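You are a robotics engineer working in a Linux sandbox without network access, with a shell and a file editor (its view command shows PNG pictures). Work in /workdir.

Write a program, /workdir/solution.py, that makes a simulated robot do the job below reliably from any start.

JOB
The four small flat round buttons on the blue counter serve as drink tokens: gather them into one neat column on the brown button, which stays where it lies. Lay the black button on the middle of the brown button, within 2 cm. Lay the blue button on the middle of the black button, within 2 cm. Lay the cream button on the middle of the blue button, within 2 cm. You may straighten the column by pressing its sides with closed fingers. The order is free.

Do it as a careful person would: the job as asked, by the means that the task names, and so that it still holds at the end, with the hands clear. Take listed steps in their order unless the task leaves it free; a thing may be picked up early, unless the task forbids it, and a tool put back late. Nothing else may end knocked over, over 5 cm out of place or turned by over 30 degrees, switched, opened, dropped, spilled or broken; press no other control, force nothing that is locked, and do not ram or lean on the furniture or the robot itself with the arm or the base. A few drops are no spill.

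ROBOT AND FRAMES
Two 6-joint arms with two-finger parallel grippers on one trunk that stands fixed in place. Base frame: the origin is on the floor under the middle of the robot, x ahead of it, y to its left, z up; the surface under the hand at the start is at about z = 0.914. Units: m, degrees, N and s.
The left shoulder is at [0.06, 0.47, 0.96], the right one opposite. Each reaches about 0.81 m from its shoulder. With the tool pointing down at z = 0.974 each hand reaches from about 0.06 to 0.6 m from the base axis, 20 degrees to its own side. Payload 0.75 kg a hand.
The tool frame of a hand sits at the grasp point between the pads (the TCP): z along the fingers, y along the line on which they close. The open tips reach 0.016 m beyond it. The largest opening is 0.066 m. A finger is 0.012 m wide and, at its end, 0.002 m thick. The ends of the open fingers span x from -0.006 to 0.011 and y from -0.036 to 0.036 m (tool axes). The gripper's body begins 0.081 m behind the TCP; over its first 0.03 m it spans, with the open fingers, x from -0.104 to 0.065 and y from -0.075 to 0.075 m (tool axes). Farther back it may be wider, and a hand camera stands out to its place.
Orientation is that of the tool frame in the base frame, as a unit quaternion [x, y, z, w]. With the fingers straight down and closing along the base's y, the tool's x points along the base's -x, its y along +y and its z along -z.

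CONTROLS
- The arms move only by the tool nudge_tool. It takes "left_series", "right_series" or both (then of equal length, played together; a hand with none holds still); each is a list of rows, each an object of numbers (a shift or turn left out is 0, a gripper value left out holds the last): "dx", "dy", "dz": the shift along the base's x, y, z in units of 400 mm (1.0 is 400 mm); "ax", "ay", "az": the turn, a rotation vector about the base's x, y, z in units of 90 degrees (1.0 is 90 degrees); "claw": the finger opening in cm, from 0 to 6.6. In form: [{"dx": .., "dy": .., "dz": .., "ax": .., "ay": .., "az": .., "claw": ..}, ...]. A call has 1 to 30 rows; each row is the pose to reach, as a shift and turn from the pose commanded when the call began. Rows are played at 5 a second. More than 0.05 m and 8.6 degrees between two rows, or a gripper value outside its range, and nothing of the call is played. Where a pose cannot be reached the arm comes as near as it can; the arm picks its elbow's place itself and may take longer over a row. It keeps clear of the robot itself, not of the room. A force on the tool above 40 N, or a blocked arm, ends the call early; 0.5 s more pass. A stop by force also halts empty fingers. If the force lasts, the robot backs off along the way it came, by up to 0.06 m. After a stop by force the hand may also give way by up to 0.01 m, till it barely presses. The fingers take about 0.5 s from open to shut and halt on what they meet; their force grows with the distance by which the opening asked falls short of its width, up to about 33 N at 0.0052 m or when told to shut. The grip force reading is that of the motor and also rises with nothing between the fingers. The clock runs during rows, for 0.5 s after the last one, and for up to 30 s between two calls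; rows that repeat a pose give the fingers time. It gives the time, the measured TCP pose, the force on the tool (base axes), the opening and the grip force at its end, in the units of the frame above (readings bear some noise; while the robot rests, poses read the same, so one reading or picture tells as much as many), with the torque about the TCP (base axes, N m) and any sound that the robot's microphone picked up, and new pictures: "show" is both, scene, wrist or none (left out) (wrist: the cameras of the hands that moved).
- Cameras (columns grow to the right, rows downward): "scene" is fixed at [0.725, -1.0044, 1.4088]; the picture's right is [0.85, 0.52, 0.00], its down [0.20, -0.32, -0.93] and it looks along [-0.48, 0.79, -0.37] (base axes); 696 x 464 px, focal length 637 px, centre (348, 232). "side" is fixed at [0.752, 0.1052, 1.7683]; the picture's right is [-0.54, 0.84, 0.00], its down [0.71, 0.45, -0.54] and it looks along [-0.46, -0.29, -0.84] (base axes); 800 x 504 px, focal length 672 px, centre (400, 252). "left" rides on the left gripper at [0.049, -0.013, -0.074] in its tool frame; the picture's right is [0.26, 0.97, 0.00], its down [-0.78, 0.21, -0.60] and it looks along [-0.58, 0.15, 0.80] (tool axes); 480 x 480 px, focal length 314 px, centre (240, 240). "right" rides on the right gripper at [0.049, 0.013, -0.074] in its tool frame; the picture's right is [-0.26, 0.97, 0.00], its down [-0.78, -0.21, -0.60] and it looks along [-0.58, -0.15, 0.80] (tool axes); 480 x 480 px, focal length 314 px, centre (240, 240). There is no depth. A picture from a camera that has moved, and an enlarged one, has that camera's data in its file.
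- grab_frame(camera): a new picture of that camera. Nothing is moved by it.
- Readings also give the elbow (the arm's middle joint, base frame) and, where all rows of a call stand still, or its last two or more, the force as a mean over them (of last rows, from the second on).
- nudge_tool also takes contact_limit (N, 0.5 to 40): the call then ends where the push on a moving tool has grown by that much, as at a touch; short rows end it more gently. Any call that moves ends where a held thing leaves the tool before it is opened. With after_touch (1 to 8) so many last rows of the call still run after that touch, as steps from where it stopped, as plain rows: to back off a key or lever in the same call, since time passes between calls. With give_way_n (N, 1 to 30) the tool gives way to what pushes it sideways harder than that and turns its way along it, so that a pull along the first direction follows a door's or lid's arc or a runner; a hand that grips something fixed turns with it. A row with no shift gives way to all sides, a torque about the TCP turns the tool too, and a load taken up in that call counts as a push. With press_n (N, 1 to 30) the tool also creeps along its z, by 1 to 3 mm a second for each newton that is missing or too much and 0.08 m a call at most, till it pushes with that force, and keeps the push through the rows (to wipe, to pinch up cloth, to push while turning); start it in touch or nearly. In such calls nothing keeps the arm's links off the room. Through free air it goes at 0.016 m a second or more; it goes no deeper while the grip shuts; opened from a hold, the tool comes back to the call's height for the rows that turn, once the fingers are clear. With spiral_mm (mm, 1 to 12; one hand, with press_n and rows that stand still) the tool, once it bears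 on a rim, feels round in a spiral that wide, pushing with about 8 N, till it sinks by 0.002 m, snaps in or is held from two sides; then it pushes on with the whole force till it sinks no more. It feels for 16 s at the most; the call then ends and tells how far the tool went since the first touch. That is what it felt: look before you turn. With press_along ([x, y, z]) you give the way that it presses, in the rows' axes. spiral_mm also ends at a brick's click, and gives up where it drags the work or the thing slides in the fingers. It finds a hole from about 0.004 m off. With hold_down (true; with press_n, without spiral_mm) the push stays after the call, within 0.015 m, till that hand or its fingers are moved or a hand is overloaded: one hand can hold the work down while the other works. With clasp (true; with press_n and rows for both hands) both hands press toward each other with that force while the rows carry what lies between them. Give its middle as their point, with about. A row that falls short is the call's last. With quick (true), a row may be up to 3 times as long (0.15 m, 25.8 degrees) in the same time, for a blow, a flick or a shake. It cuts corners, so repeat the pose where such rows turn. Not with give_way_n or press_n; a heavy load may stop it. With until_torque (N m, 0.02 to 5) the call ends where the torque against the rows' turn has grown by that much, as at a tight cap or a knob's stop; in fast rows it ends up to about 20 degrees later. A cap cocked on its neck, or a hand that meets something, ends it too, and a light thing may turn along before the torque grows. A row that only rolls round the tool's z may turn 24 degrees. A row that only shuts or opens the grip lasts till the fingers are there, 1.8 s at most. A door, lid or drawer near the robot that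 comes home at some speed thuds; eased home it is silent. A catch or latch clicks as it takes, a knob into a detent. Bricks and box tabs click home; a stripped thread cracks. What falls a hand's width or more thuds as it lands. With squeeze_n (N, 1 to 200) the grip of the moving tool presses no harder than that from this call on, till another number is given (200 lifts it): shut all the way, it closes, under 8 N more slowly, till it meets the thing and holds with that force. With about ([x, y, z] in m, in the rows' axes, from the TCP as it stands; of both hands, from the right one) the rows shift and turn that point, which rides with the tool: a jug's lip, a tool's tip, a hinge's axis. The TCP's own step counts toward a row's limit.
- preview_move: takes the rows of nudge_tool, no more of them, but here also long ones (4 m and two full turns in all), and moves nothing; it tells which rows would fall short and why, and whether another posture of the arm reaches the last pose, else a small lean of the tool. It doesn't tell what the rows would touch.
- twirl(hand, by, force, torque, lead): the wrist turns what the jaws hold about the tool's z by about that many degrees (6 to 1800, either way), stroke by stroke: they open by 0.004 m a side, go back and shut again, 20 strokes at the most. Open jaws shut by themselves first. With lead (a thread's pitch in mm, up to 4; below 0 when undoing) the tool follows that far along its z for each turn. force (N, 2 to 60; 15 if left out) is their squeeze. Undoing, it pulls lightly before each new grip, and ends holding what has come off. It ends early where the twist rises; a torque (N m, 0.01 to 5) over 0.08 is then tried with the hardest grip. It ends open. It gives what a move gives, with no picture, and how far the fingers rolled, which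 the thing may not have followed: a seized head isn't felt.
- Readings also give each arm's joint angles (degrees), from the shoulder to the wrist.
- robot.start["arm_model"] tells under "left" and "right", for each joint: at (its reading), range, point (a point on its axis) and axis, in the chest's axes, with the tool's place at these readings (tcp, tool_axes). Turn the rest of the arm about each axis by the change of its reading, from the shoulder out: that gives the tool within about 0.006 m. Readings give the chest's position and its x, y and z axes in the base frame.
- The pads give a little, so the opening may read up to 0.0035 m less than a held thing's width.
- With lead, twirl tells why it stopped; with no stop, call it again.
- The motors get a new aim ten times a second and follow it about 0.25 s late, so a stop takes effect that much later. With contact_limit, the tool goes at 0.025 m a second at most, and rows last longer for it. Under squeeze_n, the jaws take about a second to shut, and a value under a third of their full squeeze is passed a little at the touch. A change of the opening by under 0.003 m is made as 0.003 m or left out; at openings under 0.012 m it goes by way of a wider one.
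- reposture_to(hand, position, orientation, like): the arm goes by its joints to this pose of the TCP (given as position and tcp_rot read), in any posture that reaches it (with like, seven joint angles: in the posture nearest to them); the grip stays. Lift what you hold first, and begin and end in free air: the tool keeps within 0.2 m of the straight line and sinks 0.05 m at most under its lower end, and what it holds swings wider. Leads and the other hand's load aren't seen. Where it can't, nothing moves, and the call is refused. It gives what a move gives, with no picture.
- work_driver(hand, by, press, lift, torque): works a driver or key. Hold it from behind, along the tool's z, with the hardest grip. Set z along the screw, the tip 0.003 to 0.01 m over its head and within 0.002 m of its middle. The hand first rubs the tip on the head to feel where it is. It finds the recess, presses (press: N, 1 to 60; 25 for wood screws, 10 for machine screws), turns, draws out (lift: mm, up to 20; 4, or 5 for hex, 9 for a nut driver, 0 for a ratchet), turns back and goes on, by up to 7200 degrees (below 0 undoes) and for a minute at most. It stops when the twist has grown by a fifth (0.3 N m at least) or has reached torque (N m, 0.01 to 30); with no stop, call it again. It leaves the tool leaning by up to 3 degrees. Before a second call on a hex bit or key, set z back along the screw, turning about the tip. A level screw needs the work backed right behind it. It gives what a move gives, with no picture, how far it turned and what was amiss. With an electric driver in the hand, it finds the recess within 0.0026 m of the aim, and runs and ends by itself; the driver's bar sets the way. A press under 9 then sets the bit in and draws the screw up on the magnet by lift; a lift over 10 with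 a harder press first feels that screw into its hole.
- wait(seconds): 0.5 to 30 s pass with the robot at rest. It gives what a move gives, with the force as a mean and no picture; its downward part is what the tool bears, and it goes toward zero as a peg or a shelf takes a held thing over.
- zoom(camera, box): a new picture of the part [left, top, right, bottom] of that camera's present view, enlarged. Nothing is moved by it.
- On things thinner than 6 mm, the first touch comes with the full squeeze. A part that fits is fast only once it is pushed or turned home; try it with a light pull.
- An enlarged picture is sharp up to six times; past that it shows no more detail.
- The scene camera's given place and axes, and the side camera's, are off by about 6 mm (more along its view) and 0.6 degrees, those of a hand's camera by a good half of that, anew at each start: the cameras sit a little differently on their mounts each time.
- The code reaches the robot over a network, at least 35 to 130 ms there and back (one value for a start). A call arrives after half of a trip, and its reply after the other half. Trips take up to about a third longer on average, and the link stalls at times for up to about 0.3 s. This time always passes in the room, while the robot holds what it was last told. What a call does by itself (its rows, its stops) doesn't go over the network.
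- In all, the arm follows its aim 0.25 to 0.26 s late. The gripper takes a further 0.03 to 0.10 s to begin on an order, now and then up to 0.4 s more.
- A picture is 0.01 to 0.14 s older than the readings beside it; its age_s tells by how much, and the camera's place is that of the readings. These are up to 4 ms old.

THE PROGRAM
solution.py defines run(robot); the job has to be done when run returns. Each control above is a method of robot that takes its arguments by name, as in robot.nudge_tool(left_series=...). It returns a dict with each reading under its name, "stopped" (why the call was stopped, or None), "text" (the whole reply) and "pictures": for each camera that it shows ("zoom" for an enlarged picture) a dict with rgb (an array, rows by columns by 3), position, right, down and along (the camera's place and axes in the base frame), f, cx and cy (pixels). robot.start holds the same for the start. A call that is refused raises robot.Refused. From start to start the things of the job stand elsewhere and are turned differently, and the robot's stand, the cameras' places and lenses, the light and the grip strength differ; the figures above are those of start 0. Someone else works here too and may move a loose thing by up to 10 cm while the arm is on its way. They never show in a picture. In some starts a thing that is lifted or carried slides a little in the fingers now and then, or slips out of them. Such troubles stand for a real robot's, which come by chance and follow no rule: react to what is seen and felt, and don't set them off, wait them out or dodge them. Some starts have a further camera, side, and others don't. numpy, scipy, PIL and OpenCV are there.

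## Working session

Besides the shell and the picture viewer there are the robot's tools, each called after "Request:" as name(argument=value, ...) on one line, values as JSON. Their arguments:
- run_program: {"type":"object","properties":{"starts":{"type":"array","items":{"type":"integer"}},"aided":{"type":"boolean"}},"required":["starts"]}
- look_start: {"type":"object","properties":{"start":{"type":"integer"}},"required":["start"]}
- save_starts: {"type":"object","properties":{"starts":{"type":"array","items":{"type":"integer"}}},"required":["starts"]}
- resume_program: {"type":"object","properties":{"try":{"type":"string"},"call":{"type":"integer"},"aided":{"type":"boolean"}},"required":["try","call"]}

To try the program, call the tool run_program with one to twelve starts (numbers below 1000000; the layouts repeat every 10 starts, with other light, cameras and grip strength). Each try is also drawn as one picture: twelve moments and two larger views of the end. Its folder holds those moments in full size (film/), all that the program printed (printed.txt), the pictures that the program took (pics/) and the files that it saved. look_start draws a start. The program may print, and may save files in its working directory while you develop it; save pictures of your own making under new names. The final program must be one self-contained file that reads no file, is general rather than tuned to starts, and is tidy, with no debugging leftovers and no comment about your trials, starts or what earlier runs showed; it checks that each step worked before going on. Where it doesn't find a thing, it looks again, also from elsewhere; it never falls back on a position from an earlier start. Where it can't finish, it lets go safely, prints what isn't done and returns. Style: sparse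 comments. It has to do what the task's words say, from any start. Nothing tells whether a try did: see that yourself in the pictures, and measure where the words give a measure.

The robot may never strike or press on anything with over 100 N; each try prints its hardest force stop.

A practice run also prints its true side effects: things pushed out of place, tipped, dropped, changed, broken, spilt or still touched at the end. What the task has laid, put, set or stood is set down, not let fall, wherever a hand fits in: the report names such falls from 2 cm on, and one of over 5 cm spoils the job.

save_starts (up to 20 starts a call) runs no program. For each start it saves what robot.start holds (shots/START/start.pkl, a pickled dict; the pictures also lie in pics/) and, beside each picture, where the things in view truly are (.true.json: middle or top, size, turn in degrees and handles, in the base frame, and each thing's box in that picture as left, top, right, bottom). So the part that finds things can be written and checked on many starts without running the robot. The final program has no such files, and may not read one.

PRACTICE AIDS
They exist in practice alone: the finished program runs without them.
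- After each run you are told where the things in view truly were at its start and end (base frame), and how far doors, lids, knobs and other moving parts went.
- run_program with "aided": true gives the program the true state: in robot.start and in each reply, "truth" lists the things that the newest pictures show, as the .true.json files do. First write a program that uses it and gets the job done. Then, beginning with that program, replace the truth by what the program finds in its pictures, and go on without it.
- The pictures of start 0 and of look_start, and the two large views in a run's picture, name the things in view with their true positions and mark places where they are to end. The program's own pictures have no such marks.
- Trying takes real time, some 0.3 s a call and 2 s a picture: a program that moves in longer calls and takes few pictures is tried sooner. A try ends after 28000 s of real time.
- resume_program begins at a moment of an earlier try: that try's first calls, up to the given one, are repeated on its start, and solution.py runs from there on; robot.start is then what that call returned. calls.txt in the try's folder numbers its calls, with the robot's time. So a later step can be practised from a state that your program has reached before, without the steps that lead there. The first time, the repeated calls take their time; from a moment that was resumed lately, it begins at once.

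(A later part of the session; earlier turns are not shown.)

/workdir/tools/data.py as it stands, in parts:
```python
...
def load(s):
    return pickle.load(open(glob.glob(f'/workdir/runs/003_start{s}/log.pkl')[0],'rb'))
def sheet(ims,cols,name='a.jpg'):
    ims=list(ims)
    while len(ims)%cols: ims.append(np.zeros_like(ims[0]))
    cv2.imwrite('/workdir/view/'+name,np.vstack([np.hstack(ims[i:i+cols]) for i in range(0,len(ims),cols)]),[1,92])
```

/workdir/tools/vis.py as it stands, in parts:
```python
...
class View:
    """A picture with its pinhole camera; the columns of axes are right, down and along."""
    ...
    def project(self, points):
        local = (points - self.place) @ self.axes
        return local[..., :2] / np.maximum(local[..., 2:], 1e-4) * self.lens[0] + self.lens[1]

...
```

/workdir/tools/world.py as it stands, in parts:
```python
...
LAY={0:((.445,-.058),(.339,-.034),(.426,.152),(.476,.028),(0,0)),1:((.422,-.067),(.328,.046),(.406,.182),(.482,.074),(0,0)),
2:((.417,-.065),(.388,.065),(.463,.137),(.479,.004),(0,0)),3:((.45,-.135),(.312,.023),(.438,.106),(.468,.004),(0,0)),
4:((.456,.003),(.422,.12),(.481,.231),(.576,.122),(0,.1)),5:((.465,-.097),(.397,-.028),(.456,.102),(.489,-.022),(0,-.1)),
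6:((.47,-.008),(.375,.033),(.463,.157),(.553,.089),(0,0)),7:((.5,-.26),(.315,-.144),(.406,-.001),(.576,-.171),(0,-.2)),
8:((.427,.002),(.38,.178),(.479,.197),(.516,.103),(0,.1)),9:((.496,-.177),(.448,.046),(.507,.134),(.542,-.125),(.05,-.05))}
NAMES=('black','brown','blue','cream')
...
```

```bash
cd /workdir && ls -la . tools runs && cat tools/base.py && cat tools/vis.py
```

```text
.:
total 44
drwxr-xr-x  8 agent agent 4096 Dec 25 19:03 .
drwxr-xr-x 22 root  root  4096 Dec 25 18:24 ..
drwxr-xr-x  2 agent agent 4096 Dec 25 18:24 pics
drwxr-xr-x 13 agent agent 4096 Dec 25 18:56 runs
drwxr-xr-x 22 agent agent 4096 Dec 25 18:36 shots
-rw-r--r--  1 agent agent 6497 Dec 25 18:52 solution.py
drwxr-xr-x  3 agent agent 4096 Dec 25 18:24 start0
drwxr-xr-x  2 agent agent 4096 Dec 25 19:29 tools
drwxr-xr-x  2 agent agent 4096 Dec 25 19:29 view

runs:
total 52
drwxr-xr-x 13 agent agent 4096 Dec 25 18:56 .
drwxr-xr-x  8 agent agent 4096 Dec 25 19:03 ..
drwxr-xr-x  4 agent agent 4096 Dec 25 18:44 002_start0
drwxr-xr-x  4 agent agent 4096 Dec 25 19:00 003_start20
drwxr-xr-x  4 agent agent 4096 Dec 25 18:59 003_start21
drwxr-xr-x  4 agent agent 4096 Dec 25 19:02 003_start22
drwxr-xr-x  4 agent agent 4096 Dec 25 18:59 003_start23
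drwxr-xr-x  4 agent agent 4096 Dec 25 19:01 003_start24
drwxr-xr-x  4 agent agent 4096 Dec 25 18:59 003_start25
drwxr-xr-x  4 agent agent 4096 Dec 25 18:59 003_start26
drwxr-xr-x  4 agent agent 4096 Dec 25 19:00 003_start27
drwxr-xr-x  4 agent agent 4096 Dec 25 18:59 003_start28
drwxr-xr-x  4 agent agent 4096 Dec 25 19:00 003_start29

tools:
total 5412
drwxr-xr-x 2 agent agent    4096 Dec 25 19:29 .
drwxr-xr-x 8 agent agent    4096 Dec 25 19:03 ..
-rw-r--r-- 1 agent agent     613 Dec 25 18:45 a1.py
-rw-r--r-- 1 agent agent    3151 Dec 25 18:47 a2.py
-rw-r--r-- 1 agent agent    1470 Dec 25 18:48 a3.py
-rw-r--r-- 1 agent agent     731 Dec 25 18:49 a4.py
-rw-r--r-- 1 agent agent    1666 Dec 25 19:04 b1.py
-rw-r--r-- 1 agent agent    1807 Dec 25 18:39 base.py
-rw-r--r-- 1 agent agent    1851 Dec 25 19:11 c1.py
-rw-r--r-- 1 agent agent    1009 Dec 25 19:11 c2.py
-rw-r--r-- 1 agent agent   10361 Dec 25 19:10 cal.pkl
-rw-r--r-- 1 agent agent    2327 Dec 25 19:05 cal.py
-rw-r--r-- 1 agent agent     568 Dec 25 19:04 data.py
-rw-r--r-- 1 agent agent    1335 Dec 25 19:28 det.py
-rw-r--r-- 1 agent agent    1007 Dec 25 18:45 kin.py
-rw-r--r-- 1 agent agent     547 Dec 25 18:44 mm.py
-rw-r--r-- 1 agent agent     587 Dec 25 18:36 mont.py
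-rw-r--r-- 1 agent agent 5444160 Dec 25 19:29 rec.pkl
-rw-r--r-- 1 agent agent     888 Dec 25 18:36 summ.py
-rw-r--r-- 1 agent agent    4936 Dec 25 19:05 vis.py
-rw-r--r-- 1 agent agent    2152 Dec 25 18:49 world.py
import numpy as np, cv2, pickle
from scipy.spatial.transform import Rotation as Rot
np.set_printoptions(precision=4, suppress=True, linewidth=160)
SH={'left':np.array([0.06,0.47,0.96]),'right':np.array([0.06,-0.47,0.96])}
def orient(yaw,pitch):
    return (Rot.from_euler('z',yaw,degrees=True)*Rot.from_euler('y',180-pitch,degrees=True)).as_matrix()
def radial(hand,p):
    d=np.asarray(p)[:2]-SH[hand][:2]; return np.degrees(np.arctan2(d[1],d[0]))
class A:
    def __init__(s,robot,hand,log):
        s.r=robot; s.h=hand; s.last=robot.start; s.log=log
        s.cp=s.p.copy(); s.cR=s.R.copy()
    @property
    def p(s): return np.array(s.last[s.h+'_position'])
    @property
    def R(s): return Rot.from_quat(s.last[s.h+'_tcp_rot']).as_matrix()
    def go(s,p=None,R=None,claw=None,step=0.03,hold=1,show=None,tag='',**kw):
        p=s.cp if p is None else np.array(p,float); R=s.cR if R is None else R
        d=p-s.cp; w=Rot.from_matrix(R@s.cR.T).as_rotvec(degrees=True)
        n=int(max(1,np.ceil(np.linalg.norm(d)/step),np.ceil(np.linalg.norm(w)/7)))
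        rows=[]
        for i in list(range(1,n+1))+[n]*hold:
            a=d*i/n/0.4; b=w*i/n/90
            r=dict(dx=a[0],dy=a[1],dz=a[2],ax=b[0],ay=b[1],az=b[2])
            r={k:float(v) for k,v in r.items()}
            if claw is not None: r['claw']=claw
            rows.append(r)
        if show: kw['show']=show
        s.last=s.r.nudge_tool(**{s.h+'_series':rows},**kw)
        s.cp=p; s.cR=R
        L=s.last
        e=Rot.from_matrix(s.R@R.T).as_rotvec(degrees=True)
        print(f"{tag:10s} t={L['t']:.1f} cmd={p} err={np.round((s.p-p)*1000,1)} rerr={np.round(e,1)} F={L[s.h+'_force']} w={L[s.h+'_width']} g={L[s.h+'_grasp_force']} stop={L['stopped']}")
        s.log.append(dict(tag=tag,hand=s.h,cp=p,cR=R,reply=L))
        return L
import cv2
import numpy as np
from scipy.optimize import least_squares
from scipy.spatial.transform import Rotation

COUNTER = 0.914
RADIUS, FACE_RADIUS, THICKNESS = 0.0128, 0.0119, 0.004
CORNER = np.array([0.008, 0.0, 0.016])
UP = np.array([0.0, 0.0, 1.0])


def turn(vector):
    return Rotation.from_rotvec(vector).as_matrix()


class View:
    """A picture with its pinhole camera; the columns of axes are right, down and along."""

    def __init__(self, rgb, lens, axes, place, mask=None):
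        self.rgb, self.lens, self.axes, self.place = rgb, lens, axes, place
        self.mask = np.ones(rgb.shape[:2], np.uint8) if mask is None else mask

    @classmethod
    def of(cls, picture):
        axes = np.column_stack([picture[k] for k in ("right", "down", "along")])
        lens = (picture["f"], np.array([picture["cx"], picture["cy"]]) - 0.5)
        return cls(np.asarray(picture["rgb"]), lens, Rotation.from_matrix(axes).as_matrix(),
                   np.array(picture["position"], float))

    def moved(self, rotation, pivot, shift=0.0):
        return View(self.rgb, self.lens, rotation @ self.axes,
                    pivot + rotation @ (self.place - pivot) + shift, self.mask)

    def project(self, points):
        local = (points - self.place) @ self.axes
        return local[..., :2] / np.maximum(local[..., 2:], 1e-4) * self.lens[0] + self.lens[1]

    def cast(self, pixels, z=COUNTER):
        rays = np.insert((pixels - self.lens[1]) / self.lens[0], 2, 1.0, axis=-1) @ self.axes.T
        return self.place + rays * (z - self.place[2]) / rays[..., 2:]

    def sample(self, points, image=None):
        pixels = self.project(points).astype(np.float32)
        image = self.rgb if image is None else image
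        return cv2.remap(image, pixels[..., 0], pixels[..., 1], cv2.INTER_LINEAR)


def plane_grid(low, high, step, z=COUNTER):
    x, y = np.meshgrid(np.arange(low[0], high[0], step), np.arange(low[1], high[1], step), indexing="ij")
    return np.dstack([x, y, np.full_like(x, z)])


def blur(image, sigma):
    return cv2.GaussianBlur(image, (0, 0), sigma)


def speckle(view, grid, step):
    grey = np.log(view.sample(grid, cv2.cvtColor(view.rgb, cv2.COLOR_RGB2GRAY).astype(np.float32)) + 5)
    valid = ((view.sample(grid, view.mask) > 0) & (grey > 4.0)).astype(np.float32)
    fine = blur(grey, 0.0007 / step) - blur(grey * valid, 0.003 / step) / (blur(valid, 0.003 / step) + 1e-6)
    return np.clip(fine, -0.1, 0.1) * valid, valid


def match_counter(a, b, grid, step, reach):
    """Pixels in two views that show the same patch of counter."""
    (first, seen), (second, also_seen) = speckle(a, grid, step), speckle(b, grid, step)
    r, s = 14, int(reach / step)
    whole = np.ones((2 * r + 5, 2 * r + 5), np.uint8)
    seen, also_seen = cv2.erode(seen, whole), cv2.erode(also_seen, whole)
    here, there = [], []
    for i in range(r + s, grid.shape[0] - r - s, r):
        for j in range(r + s, grid.shape[1] - r - s, r):
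            if not seen[i, j]:
                continue
            fit = cv2.matchTemplate(second[i - r - s:i + r + s + 1, j - r - s:j + r + s + 1],
                                    first[i - r:i + r + 1, j - r:j + r + 1], cv2.TM_CCOEFF_NORMED)
            _, best, _, (m, n) = cv2.minMaxLoc(fit)
            if best < 0.6 or not (0 < m < 2 * s and 0 < n < 2 * s and also_seen[i + n - s, j + m - s]):
                continue
            before, after = np.array([fit[n - 1, m], fit[n, m - 1]]), np.array([fit[n + 1, m], fit[n, m + 1]])
            shift = np.array([n - s, m - s]) + 0.5 * (after - before) / (2 * best - before - after + 1e-9)
            here.append(grid[i, j])
            there.append(grid[i, j] + step * np.append(shift, 0))
    return a.project(np.reshape(here, (-1, 3))), b.project(np.reshape(there, (-1, 3)))


def attitude_error(views, pivots, low, high, step, reaches, spread):
    grid = plane_grid(low, high, step)

    def corrected(x):
        return [v.moved(turn(slack[:3]) @ turn(x[:3]), p, slack[3:] + x[3] * UP)
                for v, p, slack in zip(views, pivots, x[4:].reshape(-1, 6))]

    prior = np.concatenate([np.radians([spread] * 3), [0.004], np.tile([0.001] * 3 + [0.0005] * 3, len(views))])
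    x = np.zeros(len(prior))
    for reach in reaches:
        now = corrected(x)
        matches = [match_counter(a, b, grid, step, reach) for a, b in zip(now, now[1:])]

        def gaps(x):
            now = corrected(x)
            return np.concatenate([(a.cast(u) - b.cast(v))[:, :2] for a, b, (u, v) in zip(now, now[1:], matches)])

        for tolerance in (reach / 4, reach / 16, step / 2):
            def residuals(x):
                gap = gaps(x) / tolerance
                return np.append(gap / np.sqrt(1 + (gap ** 2).sum(1, keepdims=True) / 2), x / prior)
            x = least_squares(residuals, x, x_scale=prior, max_nfev=15).x
    g=np.linalg.norm(gaps(x), axis=1)
    return x, (g < step).sum(), len(g)
```

```bash
cd /workdir && cat tools/cal.py tools/det.py tools/c1.py tools/c2.py tools/world.py tools/data.py tools/kin.py
```

```text
from data import *; from vis import *
def mount(L,h,pics):
    V=View.of(L['pictures'][h]); p=np.array(L[h+'_position']); R=Rot.from_quat(L[h+'_tcp_rot']).as_matrix()
    g=np.sort([cv2.cvtColor(q,cv2.COLOR_RGB2GRAY) for q in pics],0)[-2].astype(np.float32); Q=[];XX=[]
    for side in (-1,1):
        X=p+R@(CORNER+[0,side*0.033,0]); u=V.project(X)
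        x0,y0=(u-35).astype(int); w=cv2.resize(g[y0:y0+90,x0:x0+70],None,fx=4,fy=4,interpolation=cv2.INTER_CUBIC)
        t=(np.percentile(w,4)+np.percentile(w,60))/2
        n,lab,st,_=cv2.connectedComponentsWithStats((w<t).astype(np.uint8)); v,uu=np.nonzero(lab==1+st[1:,4].argmax())
        d=V.project(X+0.001*R@[0.6,-side*0.5,0.6])-u; k=np.argmax(uu*d[0]+v*d[1]); Q.append([(uu[k]+.5)/4-.5+x0,(v[k]+.5)/4-.5+y0]); XX.append(X)
    return least_squares(lambda d:(V.project(np.array(XX)-R@d)-Q).ravel(),np.zeros(3)).x
def mk(e,d):
    L=e['reply'];h=e['hand']; p=np.array(L[h+'_position']); R=Rot.from_quat(L[h+'_tcp_rot']).as_matrix()
    V=View.of(L['pictures'][h]); V.place=V.place+R@d; return V,p,R
if __name__=='__main__':
  import time
  res={}
  for s in range(20,30):
    log=load(s); lay=log[0]['lay']
    for h,sg in (('left',1),('right',-1)):
        S=[e for e in log if e['tag']=='survey' and e['hand']==h]
        d=mount(S[0]['reply'],h,[e['reply']['pictures'][h]['rgb'] for e in S[:5]])
        V,P,_=zip(*[mk(e,d) for e in S[:4]]); t=time.time()
        x,n,m=attitude_error(V,P,(0.22,sg*0.2-0.35),(0.62,sg*0.2+0.35),0.001,(0.025,0.005),4)
        print(s,h[0],'d',np.round(d*1000,1),'E',np.degrees(x[:3]).round(1),'dz %.1f'%(x[3]*1000),n,m,'%.1fs'%(time.time()-t),end=' | ')
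        res[s,h]=(d,x[:4])
        for nm,b in zip(NAMES,LAY[lay]):
            E=[e for e in log if e['tag'] in('far '+nm,'hi '+nm,'lo '+nm) and e['hand']==h]
            if not E: continue
            V,P,_=zip(*[mk(e,d) for e in E]); V=[v.moved(turn(x[:3]),p) for v,p in zip(V,P)]; b=np.array(b)
            y,n,m=attitude_error(V,P,b-0.12,b+0.12,0.0007,(0.008,0.003),3)
            y2,n,m=attitude_error(V[1:],P[1:],b-0.12,b+0.12,0.0007,(0.008,0.003),3)
            print(nm[:3],np.degrees(y[:3]).round(1),np.degrees(y2[:2]-y[:2]).round(1),n,end=' ')
            res[s,h,nm]=(turn(y[:3])@turn(x[:3]),y[3])
        print()
  pickle.dump(res,open('/workdir/tools/cal.pkl','wb'))
from vis import *
OPP=np.array([[1/3,1/3,1/3],[1,-1,0],[0,1,-1]],np.float32)
W=np.array([1,2.5,2.5],np.float32)
def ring(image, radius, count=12):
    """The image as seen from points on a circle around each pixel."""
    angles = np.arange(count) * 2 * np.pi / count
    return np.array([cv2.warpAffine(image, np.array([[1, 0, radius * np.cos(a)], [0, 1, radius * np.sin(a)]]), image.shape[1::-1]) for a in angles])
def discs(view, low, high, z=COUNTER+0.003, step=0.0015):
    grid = plane_grid(low, high, step, z)
    tone = np.log(view.sample(grid).astype(np.float32) + 12) @ (OPP.T*W)
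    valid = view.sample(grid, view.mask).astype(np.float32)
    inner, outer = ring(blur(tone, 0.0015/step), 0.009/step), ring(blur(tone, 0.002/step), 0.0195/step)
    c=(inner-outer).mean(0)
    along=np.einsum('kijc,ijc->kij',inner-outer,c)/(np.linalg.norm(c,axis=2)+1e-6)
    score=along.mean(0)-along.std(0)
    score[(ring(valid,0.019/step).mean(0)<0.99)|(valid==0)]=0
    peaks = np.argwhere((score == cv2.dilate(score, np.ones((15, 15), np.uint8))) & (score > 0.04))
    out=[]
    for i,j in peaks:
        ar=np.median(outer[:,i,j],0); rough=np.sort(np.linalg.norm(outer[:,i,j]-ar,axis=1))
        out.append((grid[i,j].copy(),score[i,j],(inner[:,i,j].mean(0)-ar)/W,ar/W,rough,inner[:,i,j]/W,outer[:,i,j]/W,tone[i,j]/W))
    return out
from data import *; from det import *; from cal import *
cal=pickle.load(open('cal.pkl','rb')); rec=[]
for s in range(20,30):
    log=load(s); lay=log[0]['lay']
    for h in ('left','right'):
        S=[e for e in log if e['tag']=='survey' and e['hand']==h]
        g=np.max([cv2.cvtColor(e['reply']['pictures'][h]['rgb'],cv2.COLOR_RGB2GRAY) for e in S[:5]],0)
        d,x=cal[s,h]
        for k,e in enumerate(log):
            if e.get('hand')!=h or h not in e['reply'].get('pictures',{}): continue
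            V,p,R=mk(e,d); V=V.moved(turn(x[:3]),p,x[3]*UP*(e['tag']=='survey'))
            w=e['reply'][h+'_width']/2
            for sd in (-1,1):
                P=np.array([[x_,sd*(w+y_),z_] for x_,y_,z_ in ((.0085,0,.016),(.0085,.002,.016),(-.002,0,.016),(-.002,.002,.016),(.017,0,-.03),(.017,.028,-.03),(-.032,0,-.05),(-.032,.03,-.05),(.017,.03,-.05))])
                cv2.fillConvexPoly(V.mask,cv2.convexHull(V.project(p+P@(turn(x[:3])@R).T).astype(np.int32)),0)
            if s==26 and k in(5,22): cv2.imwrite(f'../view/t{k}.png',np.maximum(V.rgb,(1-V.mask)[...,None]*np.uint8([0,70,0]))[:,:,::-1])
            D=discs(V,(0.25,-0.42),(0.7,0.42)); used=set()
            for n,b in enumerate(LAY[lay][:4]):
                u=V.project(np.r_[b,.916]); vis=(30<u).all() and (u<450).all() and V.mask[int(u[1])-14:int(u[1])+15,int(u[0])-18:int(u[0])+19].all() and np.linalg.norm(V.place-np.r_[b,.916])<3*(V.place[2]-.914)
                c=[i for i,q in enumerate(D) if np.linalg.norm(q[0][:2]-b)<0.035]
                if c:
                    i=max(c,key=lambda i:D[i][1]); used.add(i); rec.append((s,h,k,e['tag'],n,vis,D[i],D[i][0][:2]-b))
                elif vis: rec.append((s,h,k,e['tag'],n,vis,None,None))
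            rec+=[(s,h,k,e['tag'],4,True,q,None) for i,q in enumerate(D) if i not in used]
pickle.dump(rec,open('rec.pkl','wb'))
from data import *
rec=pickle.load(open('rec.pkl','rb'))
for n in range(5):
    r=[q for q in rec if q[4]==n and q[5]]; sc=np.array([q[6][1] if q[6] else 0 for q in r])
    print(n,len(r),np.percentile(sc,[0,2,5,10,25,50,90,99,100]).round(2))
for s in range(20,30):
    print(s,[(h[0],(np.median([q[7] for q in rec if q[0]==s and q[1]==h and q[3]=='survey' and q[7] is not None],0)*1000).round().tolist()) for h in('left','right')],end='')
col=[(0,0,0),(20,80,200),(255,0,0),(0,190,190),(0,200,0)]
ims=[np.full((450,450,3),255,np.uint8) for _ in range(3)]
for q in sorted(rec,key=lambda q:-q[4]):
    if q[6] is None or q[6][1]<0.1: continue
    c=q[6][2]; a=q[6][3]
    for im,(x,y) in zip(ims,(((c[1]+c[2])*170,c[0]*150),(c[1]*330,c[2]*330),(a[1]*500,a[2]*500))):
        cv2.circle(im,(int(225+x),int(225-y)),2,col[q[4]],-1)
for im in ims: cv2.line(im,(225,0),(225,450),(128,)*3); cv2.line(im,(0,225),(450,225),(128,)*3)
sheet(ims+[cv2.resize(cv2.imread(f'../view/t{k}.png'),(450,450)) for k in (5,22)],3)
import numpy as np
# true layouts, for offline checks only: black, brown, blue, cream, (dx,dy) of the furniture
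LAY={0:((.445,-.058),(.339,-.034),(.426,.152),(.476,.028),(0,0)),1:((.422,-.067),(.328,.046),(.406,.182),(.482,.074),(0,0)),
2:((.417,-.065),(.388,.065),(.463,.137),(.479,.004),(0,0)),3:((.45,-.135),(.312,.023),(.438,.106),(.468,.004),(0,0)),
4:((.456,.003),(.422,.12),(.481,.231),(.576,.122),(0,.1)),5:((.465,-.097),(.397,-.028),(.456,.102),(.489,-.022),(0,-.1)),
6:((.47,-.008),(.375,.033),(.463,.157),(.553,.089),(0,0)),7:((.5,-.26),(.315,-.144),(.406,-.001),(.576,-.171),(0,-.2)),
8:((.427,.002),(.38,.178),(.479,.197),(.516,.103),(0,.1)),9:((.496,-.177),(.448,.046),(.507,.134),(.542,-.125),(.05,-.05))}
NAMES=('black','brown','blue','cream')
def box(P,lo,hi): return np.linalg.norm(np.maximum(0,np.maximum(np.array(lo)-P,P-np.array(hi))),axis=-1)
def cyl(P,c,rx,ry,z0,z1):
    d=P[...,:2]-c; n=np.linalg.norm(d,axis=-1); k=np.linalg.norm(d/[rx,ry],axis=-1)
    return np.hypot(np.maximum(0,n*(1-1/k)),np.maximum(0,np.maximum(z0-P[...,2],P[...,2]-z1)))
def dists(P,lay):
    P=P-[*LAY[lay][4],0]
    return dict(flask=cyl(P,(.625,-.1),.04,.04,.93,1.2),sbase=box(P,(.56,-.165,.9),(.8,-.035,.934)),shead=box(P,(.575,-.15,1.21),(.8,-.05,1.3)),
      lever=box(P,(.545,-.115,1.2),(.6,-.085,1.216)),scol=box(P,(.70,-.15,.9),(.8,-.05,1.3)),cooker=cyl(P,(.633,.33),.12,.147,.9,1.11),handle=box(P,(.59,.15,1.045),(.675,.2,1.068)),
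      dial=box(P,(.493,.305,.94),(.52,.355,.992)),dish=cyl(P,(.4,-.24),.06,.06,.9,.936),egg=cyl(P,(.4,-.24),.022,.028,.9,.96),beaker=cyl(P,(.4,-.38),.026,.026,.9,.989),
      towel=box(P,(.293,.242,.9),(.486,.518,.922)),eggcooker=cyl(P,(.62,-.388),.09,.09,.9,1.07))
def grid(lo,hi,s=0.01): return np.stack(np.meshgrid(*[np.linspace(a,b,int(np.ceil((b-a)/s))+1) for a,b in zip(lo,hi)]),-1).reshape(-1,3)
HAND=np.vstack([grid((-.03,-.078,-.11),(.035,.078,-.07)),grid((-.107,-.022,-.135),(-.03,.022,-.095)),grid((.03,-.03,-.1),(.065,.03,-.07)),grid((-.035,-.04,-.235),(.035,.04,-.11)),
  grid((-.028,-.062,-.07),(.028,.062,-.045)),grid((-.015,-.04,-.045),(.02,.04,-.015)),grid((-.003,-.025,-.015),(.01,.025,.01))])
import pickle,numpy as np,cv2,glob,sys
sys.path.insert(0,'/workdir/tools'); sys.path.insert(0,'/workdir')
from world import *
from scipy.spatial.transform import Rotation as Rot
np.set_printoptions(precision=4, suppress=True, linewidth=170)
def load(s):
    return pickle.load(open(glob.glob(f'/workdir/runs/003_start{s}/log.pkl')[0],'rb'))
def sheet(ims,cols,name='a.jpg'):
    ims=list(ims)
    while len(ims)%cols: ims.append(np.zeros_like(ims[0]))
    cv2.imwrite('/workdir/view/'+name,np.vstack([np.hstack(ims[i:i+cols]) for i in range(0,len(ims),cols)]),[1,92])
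import numpy as np
from scipy.spatial.transform import Rotation as Rot
class Kin:
    def __init__(s,m,chest):
        k=[0,1,3,4,5,6]
        s.q0=np.radians(np.array(m['at'])[k]); s.ax=np.array(m['axis'])[k]; s.ax/=np.linalg.norm(s.ax,axis=1)[:,None]
        s.pt=np.array(m['point'])[k]+chest; s.tcp=np.array(m['tcp'])+chest; s.R0=Rot.from_matrix(np.array(m['tool_axes']).T).as_matrix()
    def fk(s,q):
        R=np.eye(3); t=np.zeros(3); A=[];P=[]
        for a,p,d in zip(s.ax,s.pt,q-s.q0):
            A.append(R@a); P.append(R@p+t)
            r=Rot.from_rotvec(a*d).as_matrix()
            t=t+R@(p-r@p); R=R@r
        x=R@s.tcp+t
        A=np.array(A);P=np.array(P)
        return x,R@s.R0,np.vstack([np.cross(A,x-P).T,A.T])
    def ik(s,p,R,q):
        q=q.copy()
        for _ in range(30):
            x,r,J=s.fk(q)
            e=np.r_[p-x,Rot.from_matrix(R@r.T).as_rotvec()]
            if np.abs(e).max()<1e-7:break
            q+=np.linalg.solve(J.T@J+1e-6*np.eye(6),J.T@e)
        return q
```

```bash
cd /workdir/tools && sed -i 's/for k in (5,22)\]/for k in (5,)]/' c2.py && python3 c2.py; cat ../solution.py | sed -n 55,140p
```

```text
0 142 [0.   0.   0.   0.11 0.24 0.36 0.58 0.82 0.88]
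1 137 [0.   0.36 0.4  0.45 0.56 0.77 1.3  1.49 1.5 ]
2 125 [0.   0.   0.12 0.25 0.39 0.51 1.06 1.2  1.26]
3 148 [0.   0.   0.   0.16 0.4  0.51 0.7  0.79 0.84]
4 7771 [0.04 0.04 0.04 0.05 0.07 0.13 0.91 1.29 1.42]
20 [('l', [1.0, 7.0]), ('r', [-14.0, -13.0])]21 [('l', [3.0, 6.0]), ('r', [-13.0, -17.0])]22 [('l', [17.0, -3.0]), ('r', [-15.0, -17.0])]23 [('l', [-0.0, 12.0]), ('r', [-14.0, -11.0])]24 [('l', [5.0, 6.0]), ('r', [-9.0, 3.0])]25 [('l', [-24.0, 3.0]), ('r', [-17.0, -15.0])]26 [('l', [-7.0, 6.0]), ('r', [-13.0, -6.0])]27 [('l', [4.0, 3.0]), ('r', [9.0, 14.0])]28 [('l', [3.0, 10.0]), ('r', [-21.0, -15.0])]29 [('l', [15.0, -1.0]), ('r', [11.0, 13.0])]HAND=np.vstack([grid((-.03,-.078,-.11),(.035,.078,-.07)),grid((-.107,-.022,-.135),(-.03,.022,-.095)),grid((.03,-.03,-.1),(.065,.03,-.07)),grid((-.035,-.04,-.235),(.035,.04,-.11)),
  grid((-.028,-.062,-.07),(.028,.062,-.045)),grid((-.015,-.04,-.045),(.02,.04,-.015)),grid((-.003,-.025,-.015),(.01,.025,.01))])
def run(robot):
    log=[]
    arms={h:A(robot,h,log) for h in ('left','right')}
    B=[np.array(t['centre']) for t in robot.start['truth'] if t['name']=='coat button']
    lay=min(LAY,key=lambda l:sum(min(np.linalg.norm(b[:2]-c) for b in B) for c in LAY[l][:4]))
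    log.append(dict(tag='start',reply=dict(robot.start),lay=lay))
    def park(h):
        s=1 if h=='left' else -1
        a=arms[h]
        a.go([a.cp[0],a.cp[1],max(a.cp[2],1.06)],tag='up')
        a.go([0.28,s*0.38,1.12],orient(-s*10,10),claw=6.6,tag='park')
    park('left');park('right')
    for h,s in (('left',1),('right',-1)):
        a=arms[h]
        for x,y,z,yaw,pit in ((0.29,0.38,0.22,-10,10),(0.29,0.28,0.22,-15,10),(0.28,0.18,0.22,-10,10),(0.27,0.09,0.2,-10,10),(0.27,0.09,0.2,-45,10),(0.26,0.08,0.11,-45,25),(0.27,0.18,0.11,-20,25),(0.28,0.3,0.12,-40,25)):
            a.go([x,s*y,0.914+z],orient(s*yaw,pit),show='wrist',tag='survey')
        for n,b in zip(NAMES,LAY[lay]):
            B=[np.array(t['centre']) for t in a.last['truth'] if t['name']=='coat button']
            c=min(B,key=lambda c:np.linalg.norm(c[:2]-b))
            if np.linalg.norm(c[:2]-b)>0.005: print('MOVED',n,b,B); continue
            best=(0,)
            for pitch in (15,25,32):
                for dy in (-30,0,30):
                    R=orient(radial(h,b)+dy,pitch); p=np.r_[b,0.914]-R@[0.006,0,0.016]
                    if np.linalg.norm(p-0.2*R[:,2]-SH[h]+[0,0,0.04])>0.575: continue
                    cl=min(v.min() for z in (0,0.04,0.08) for k,v in dists(HAND@R.T+p+[0,0,z],lay).items() if k!='towel')
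                    best=max(best,(min(cl,0.05)-abs(dy)*1e-4-abs(pitch-22)*2e-4,pitch,dy,R,p),key=lambda t:t[0])
            if best[0]<0.012: continue
            _,pitch,dy,R,p=best
            print(h,n,best[:3])
            out=R[:,2]*[1,1,0]; out/=np.linalg.norm(out)
            a.go(p-0.07*out+[0,0,0.09],R,claw=4.4,show='wrist',tag='far '+n)
            a.go(p+[0,0,0.06],show='wrist',tag='hi '+n)
            a.go(p+[0,0,0.025]+(a.cp-a.p),show='wrist',tag='lo '+n)
            a.go(p+[0,0,0.012]+(a.cp-a.p),tag='d')
            for k in range(14):
                z=a.p[2]
                a.go(a.cp-[0,0,0.002],tag='step',hold=0)
                if z-a.p[2]<0.0005: break
            a.go(a.cp-[0,0,0.002],show='wrist',tag='touch '+n)
            print('   TOUCH',h,n,'tcp-nominal',np.round((a.p-p)*1000,1))
            a.go(p+[0,0,0.08],tag='up')
            a.go(p-0.1*out+[0,0,0.1],tag='back')
        park(h)
    pickle.dump(log,open('log.pkl','wb'))
```

View /workdir/view/a.jpg

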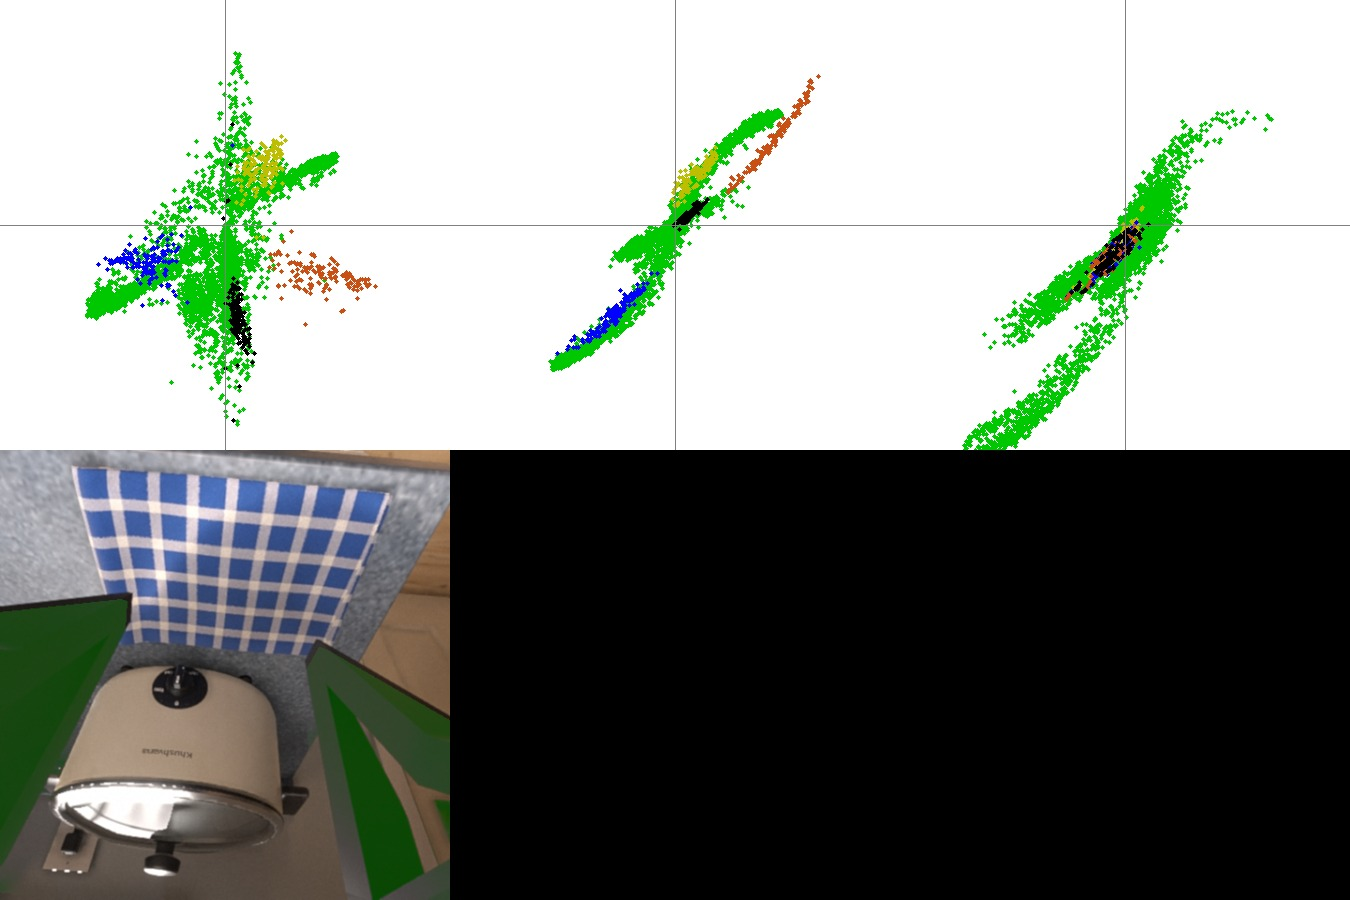

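View /workdir/start0/pics/000_side.png

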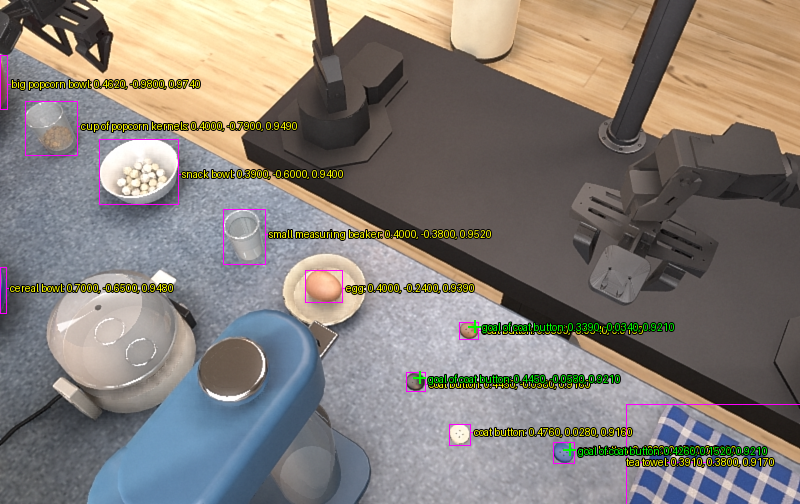

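View /workdir/start0/pics/000_scene.png

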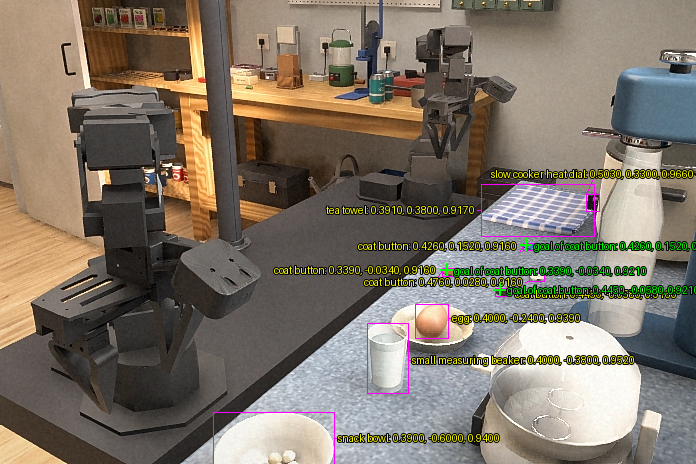

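```bash
cd /workdir/tools && cat > d0.py <<'E'
from data import *; from cal import *
cal=pickle.load(open('cal.pkl','rb')); out=[]
for s in range(20,30):
    log=load(s); lay=log[0]['lay']
    for e in log:
        t=e['tag'].split()
        if len(t)==2 and t[0] in('far','hi','lo','touch'):
            h=e['hand']; d,x=cal[s,h]; V,p,R=mk(e,d); E,dz=cal[s,h,t[1]]
            out.append(dict(s=s,h=h,tag=t[0],name=t[1],V=(V.rgb.copy(),V.lens,V.axes,V.place),p=p,R=R,E=E,dz=dz,w=e['reply'][h+'_width'],b=LAY[lay][NAMES.index(t[1])],F=e['reply'][h+'_force']))
pickle.dump(out,open('near.pkl','wb')); print(len(out))
E
python3 d0.py; cat > d1.py <<'E'
from data import *; from vis import *
N=pickle.load(open('near.pkl','rb')); ims=[]
for nm in NAMES:
    Q=[q for q in N if q['name']==nm and q['tag']=='touch']
    for q in Q[::max(1,len(Q)//5)][:5]:
        V=View(*q['V']); u=V.project(q['p']+q['R']@[.006,0,.016]).astype(int)
        im=cv2.resize(V.rgb[u[1]-70:u[1]+60,u[0]-80:u[0]+80],None,fx=2,fy=2,interpolation=cv2.INTER_CUBIC)[:,:,::-1].copy()
        cv2.putText(im,f"{q['s']}{q['h'][0]}",(3,15),0,.5,(0,255,255)); ims.append(im)
sheet(ims,5)
E
python3 d1.py
```

```text
232
```

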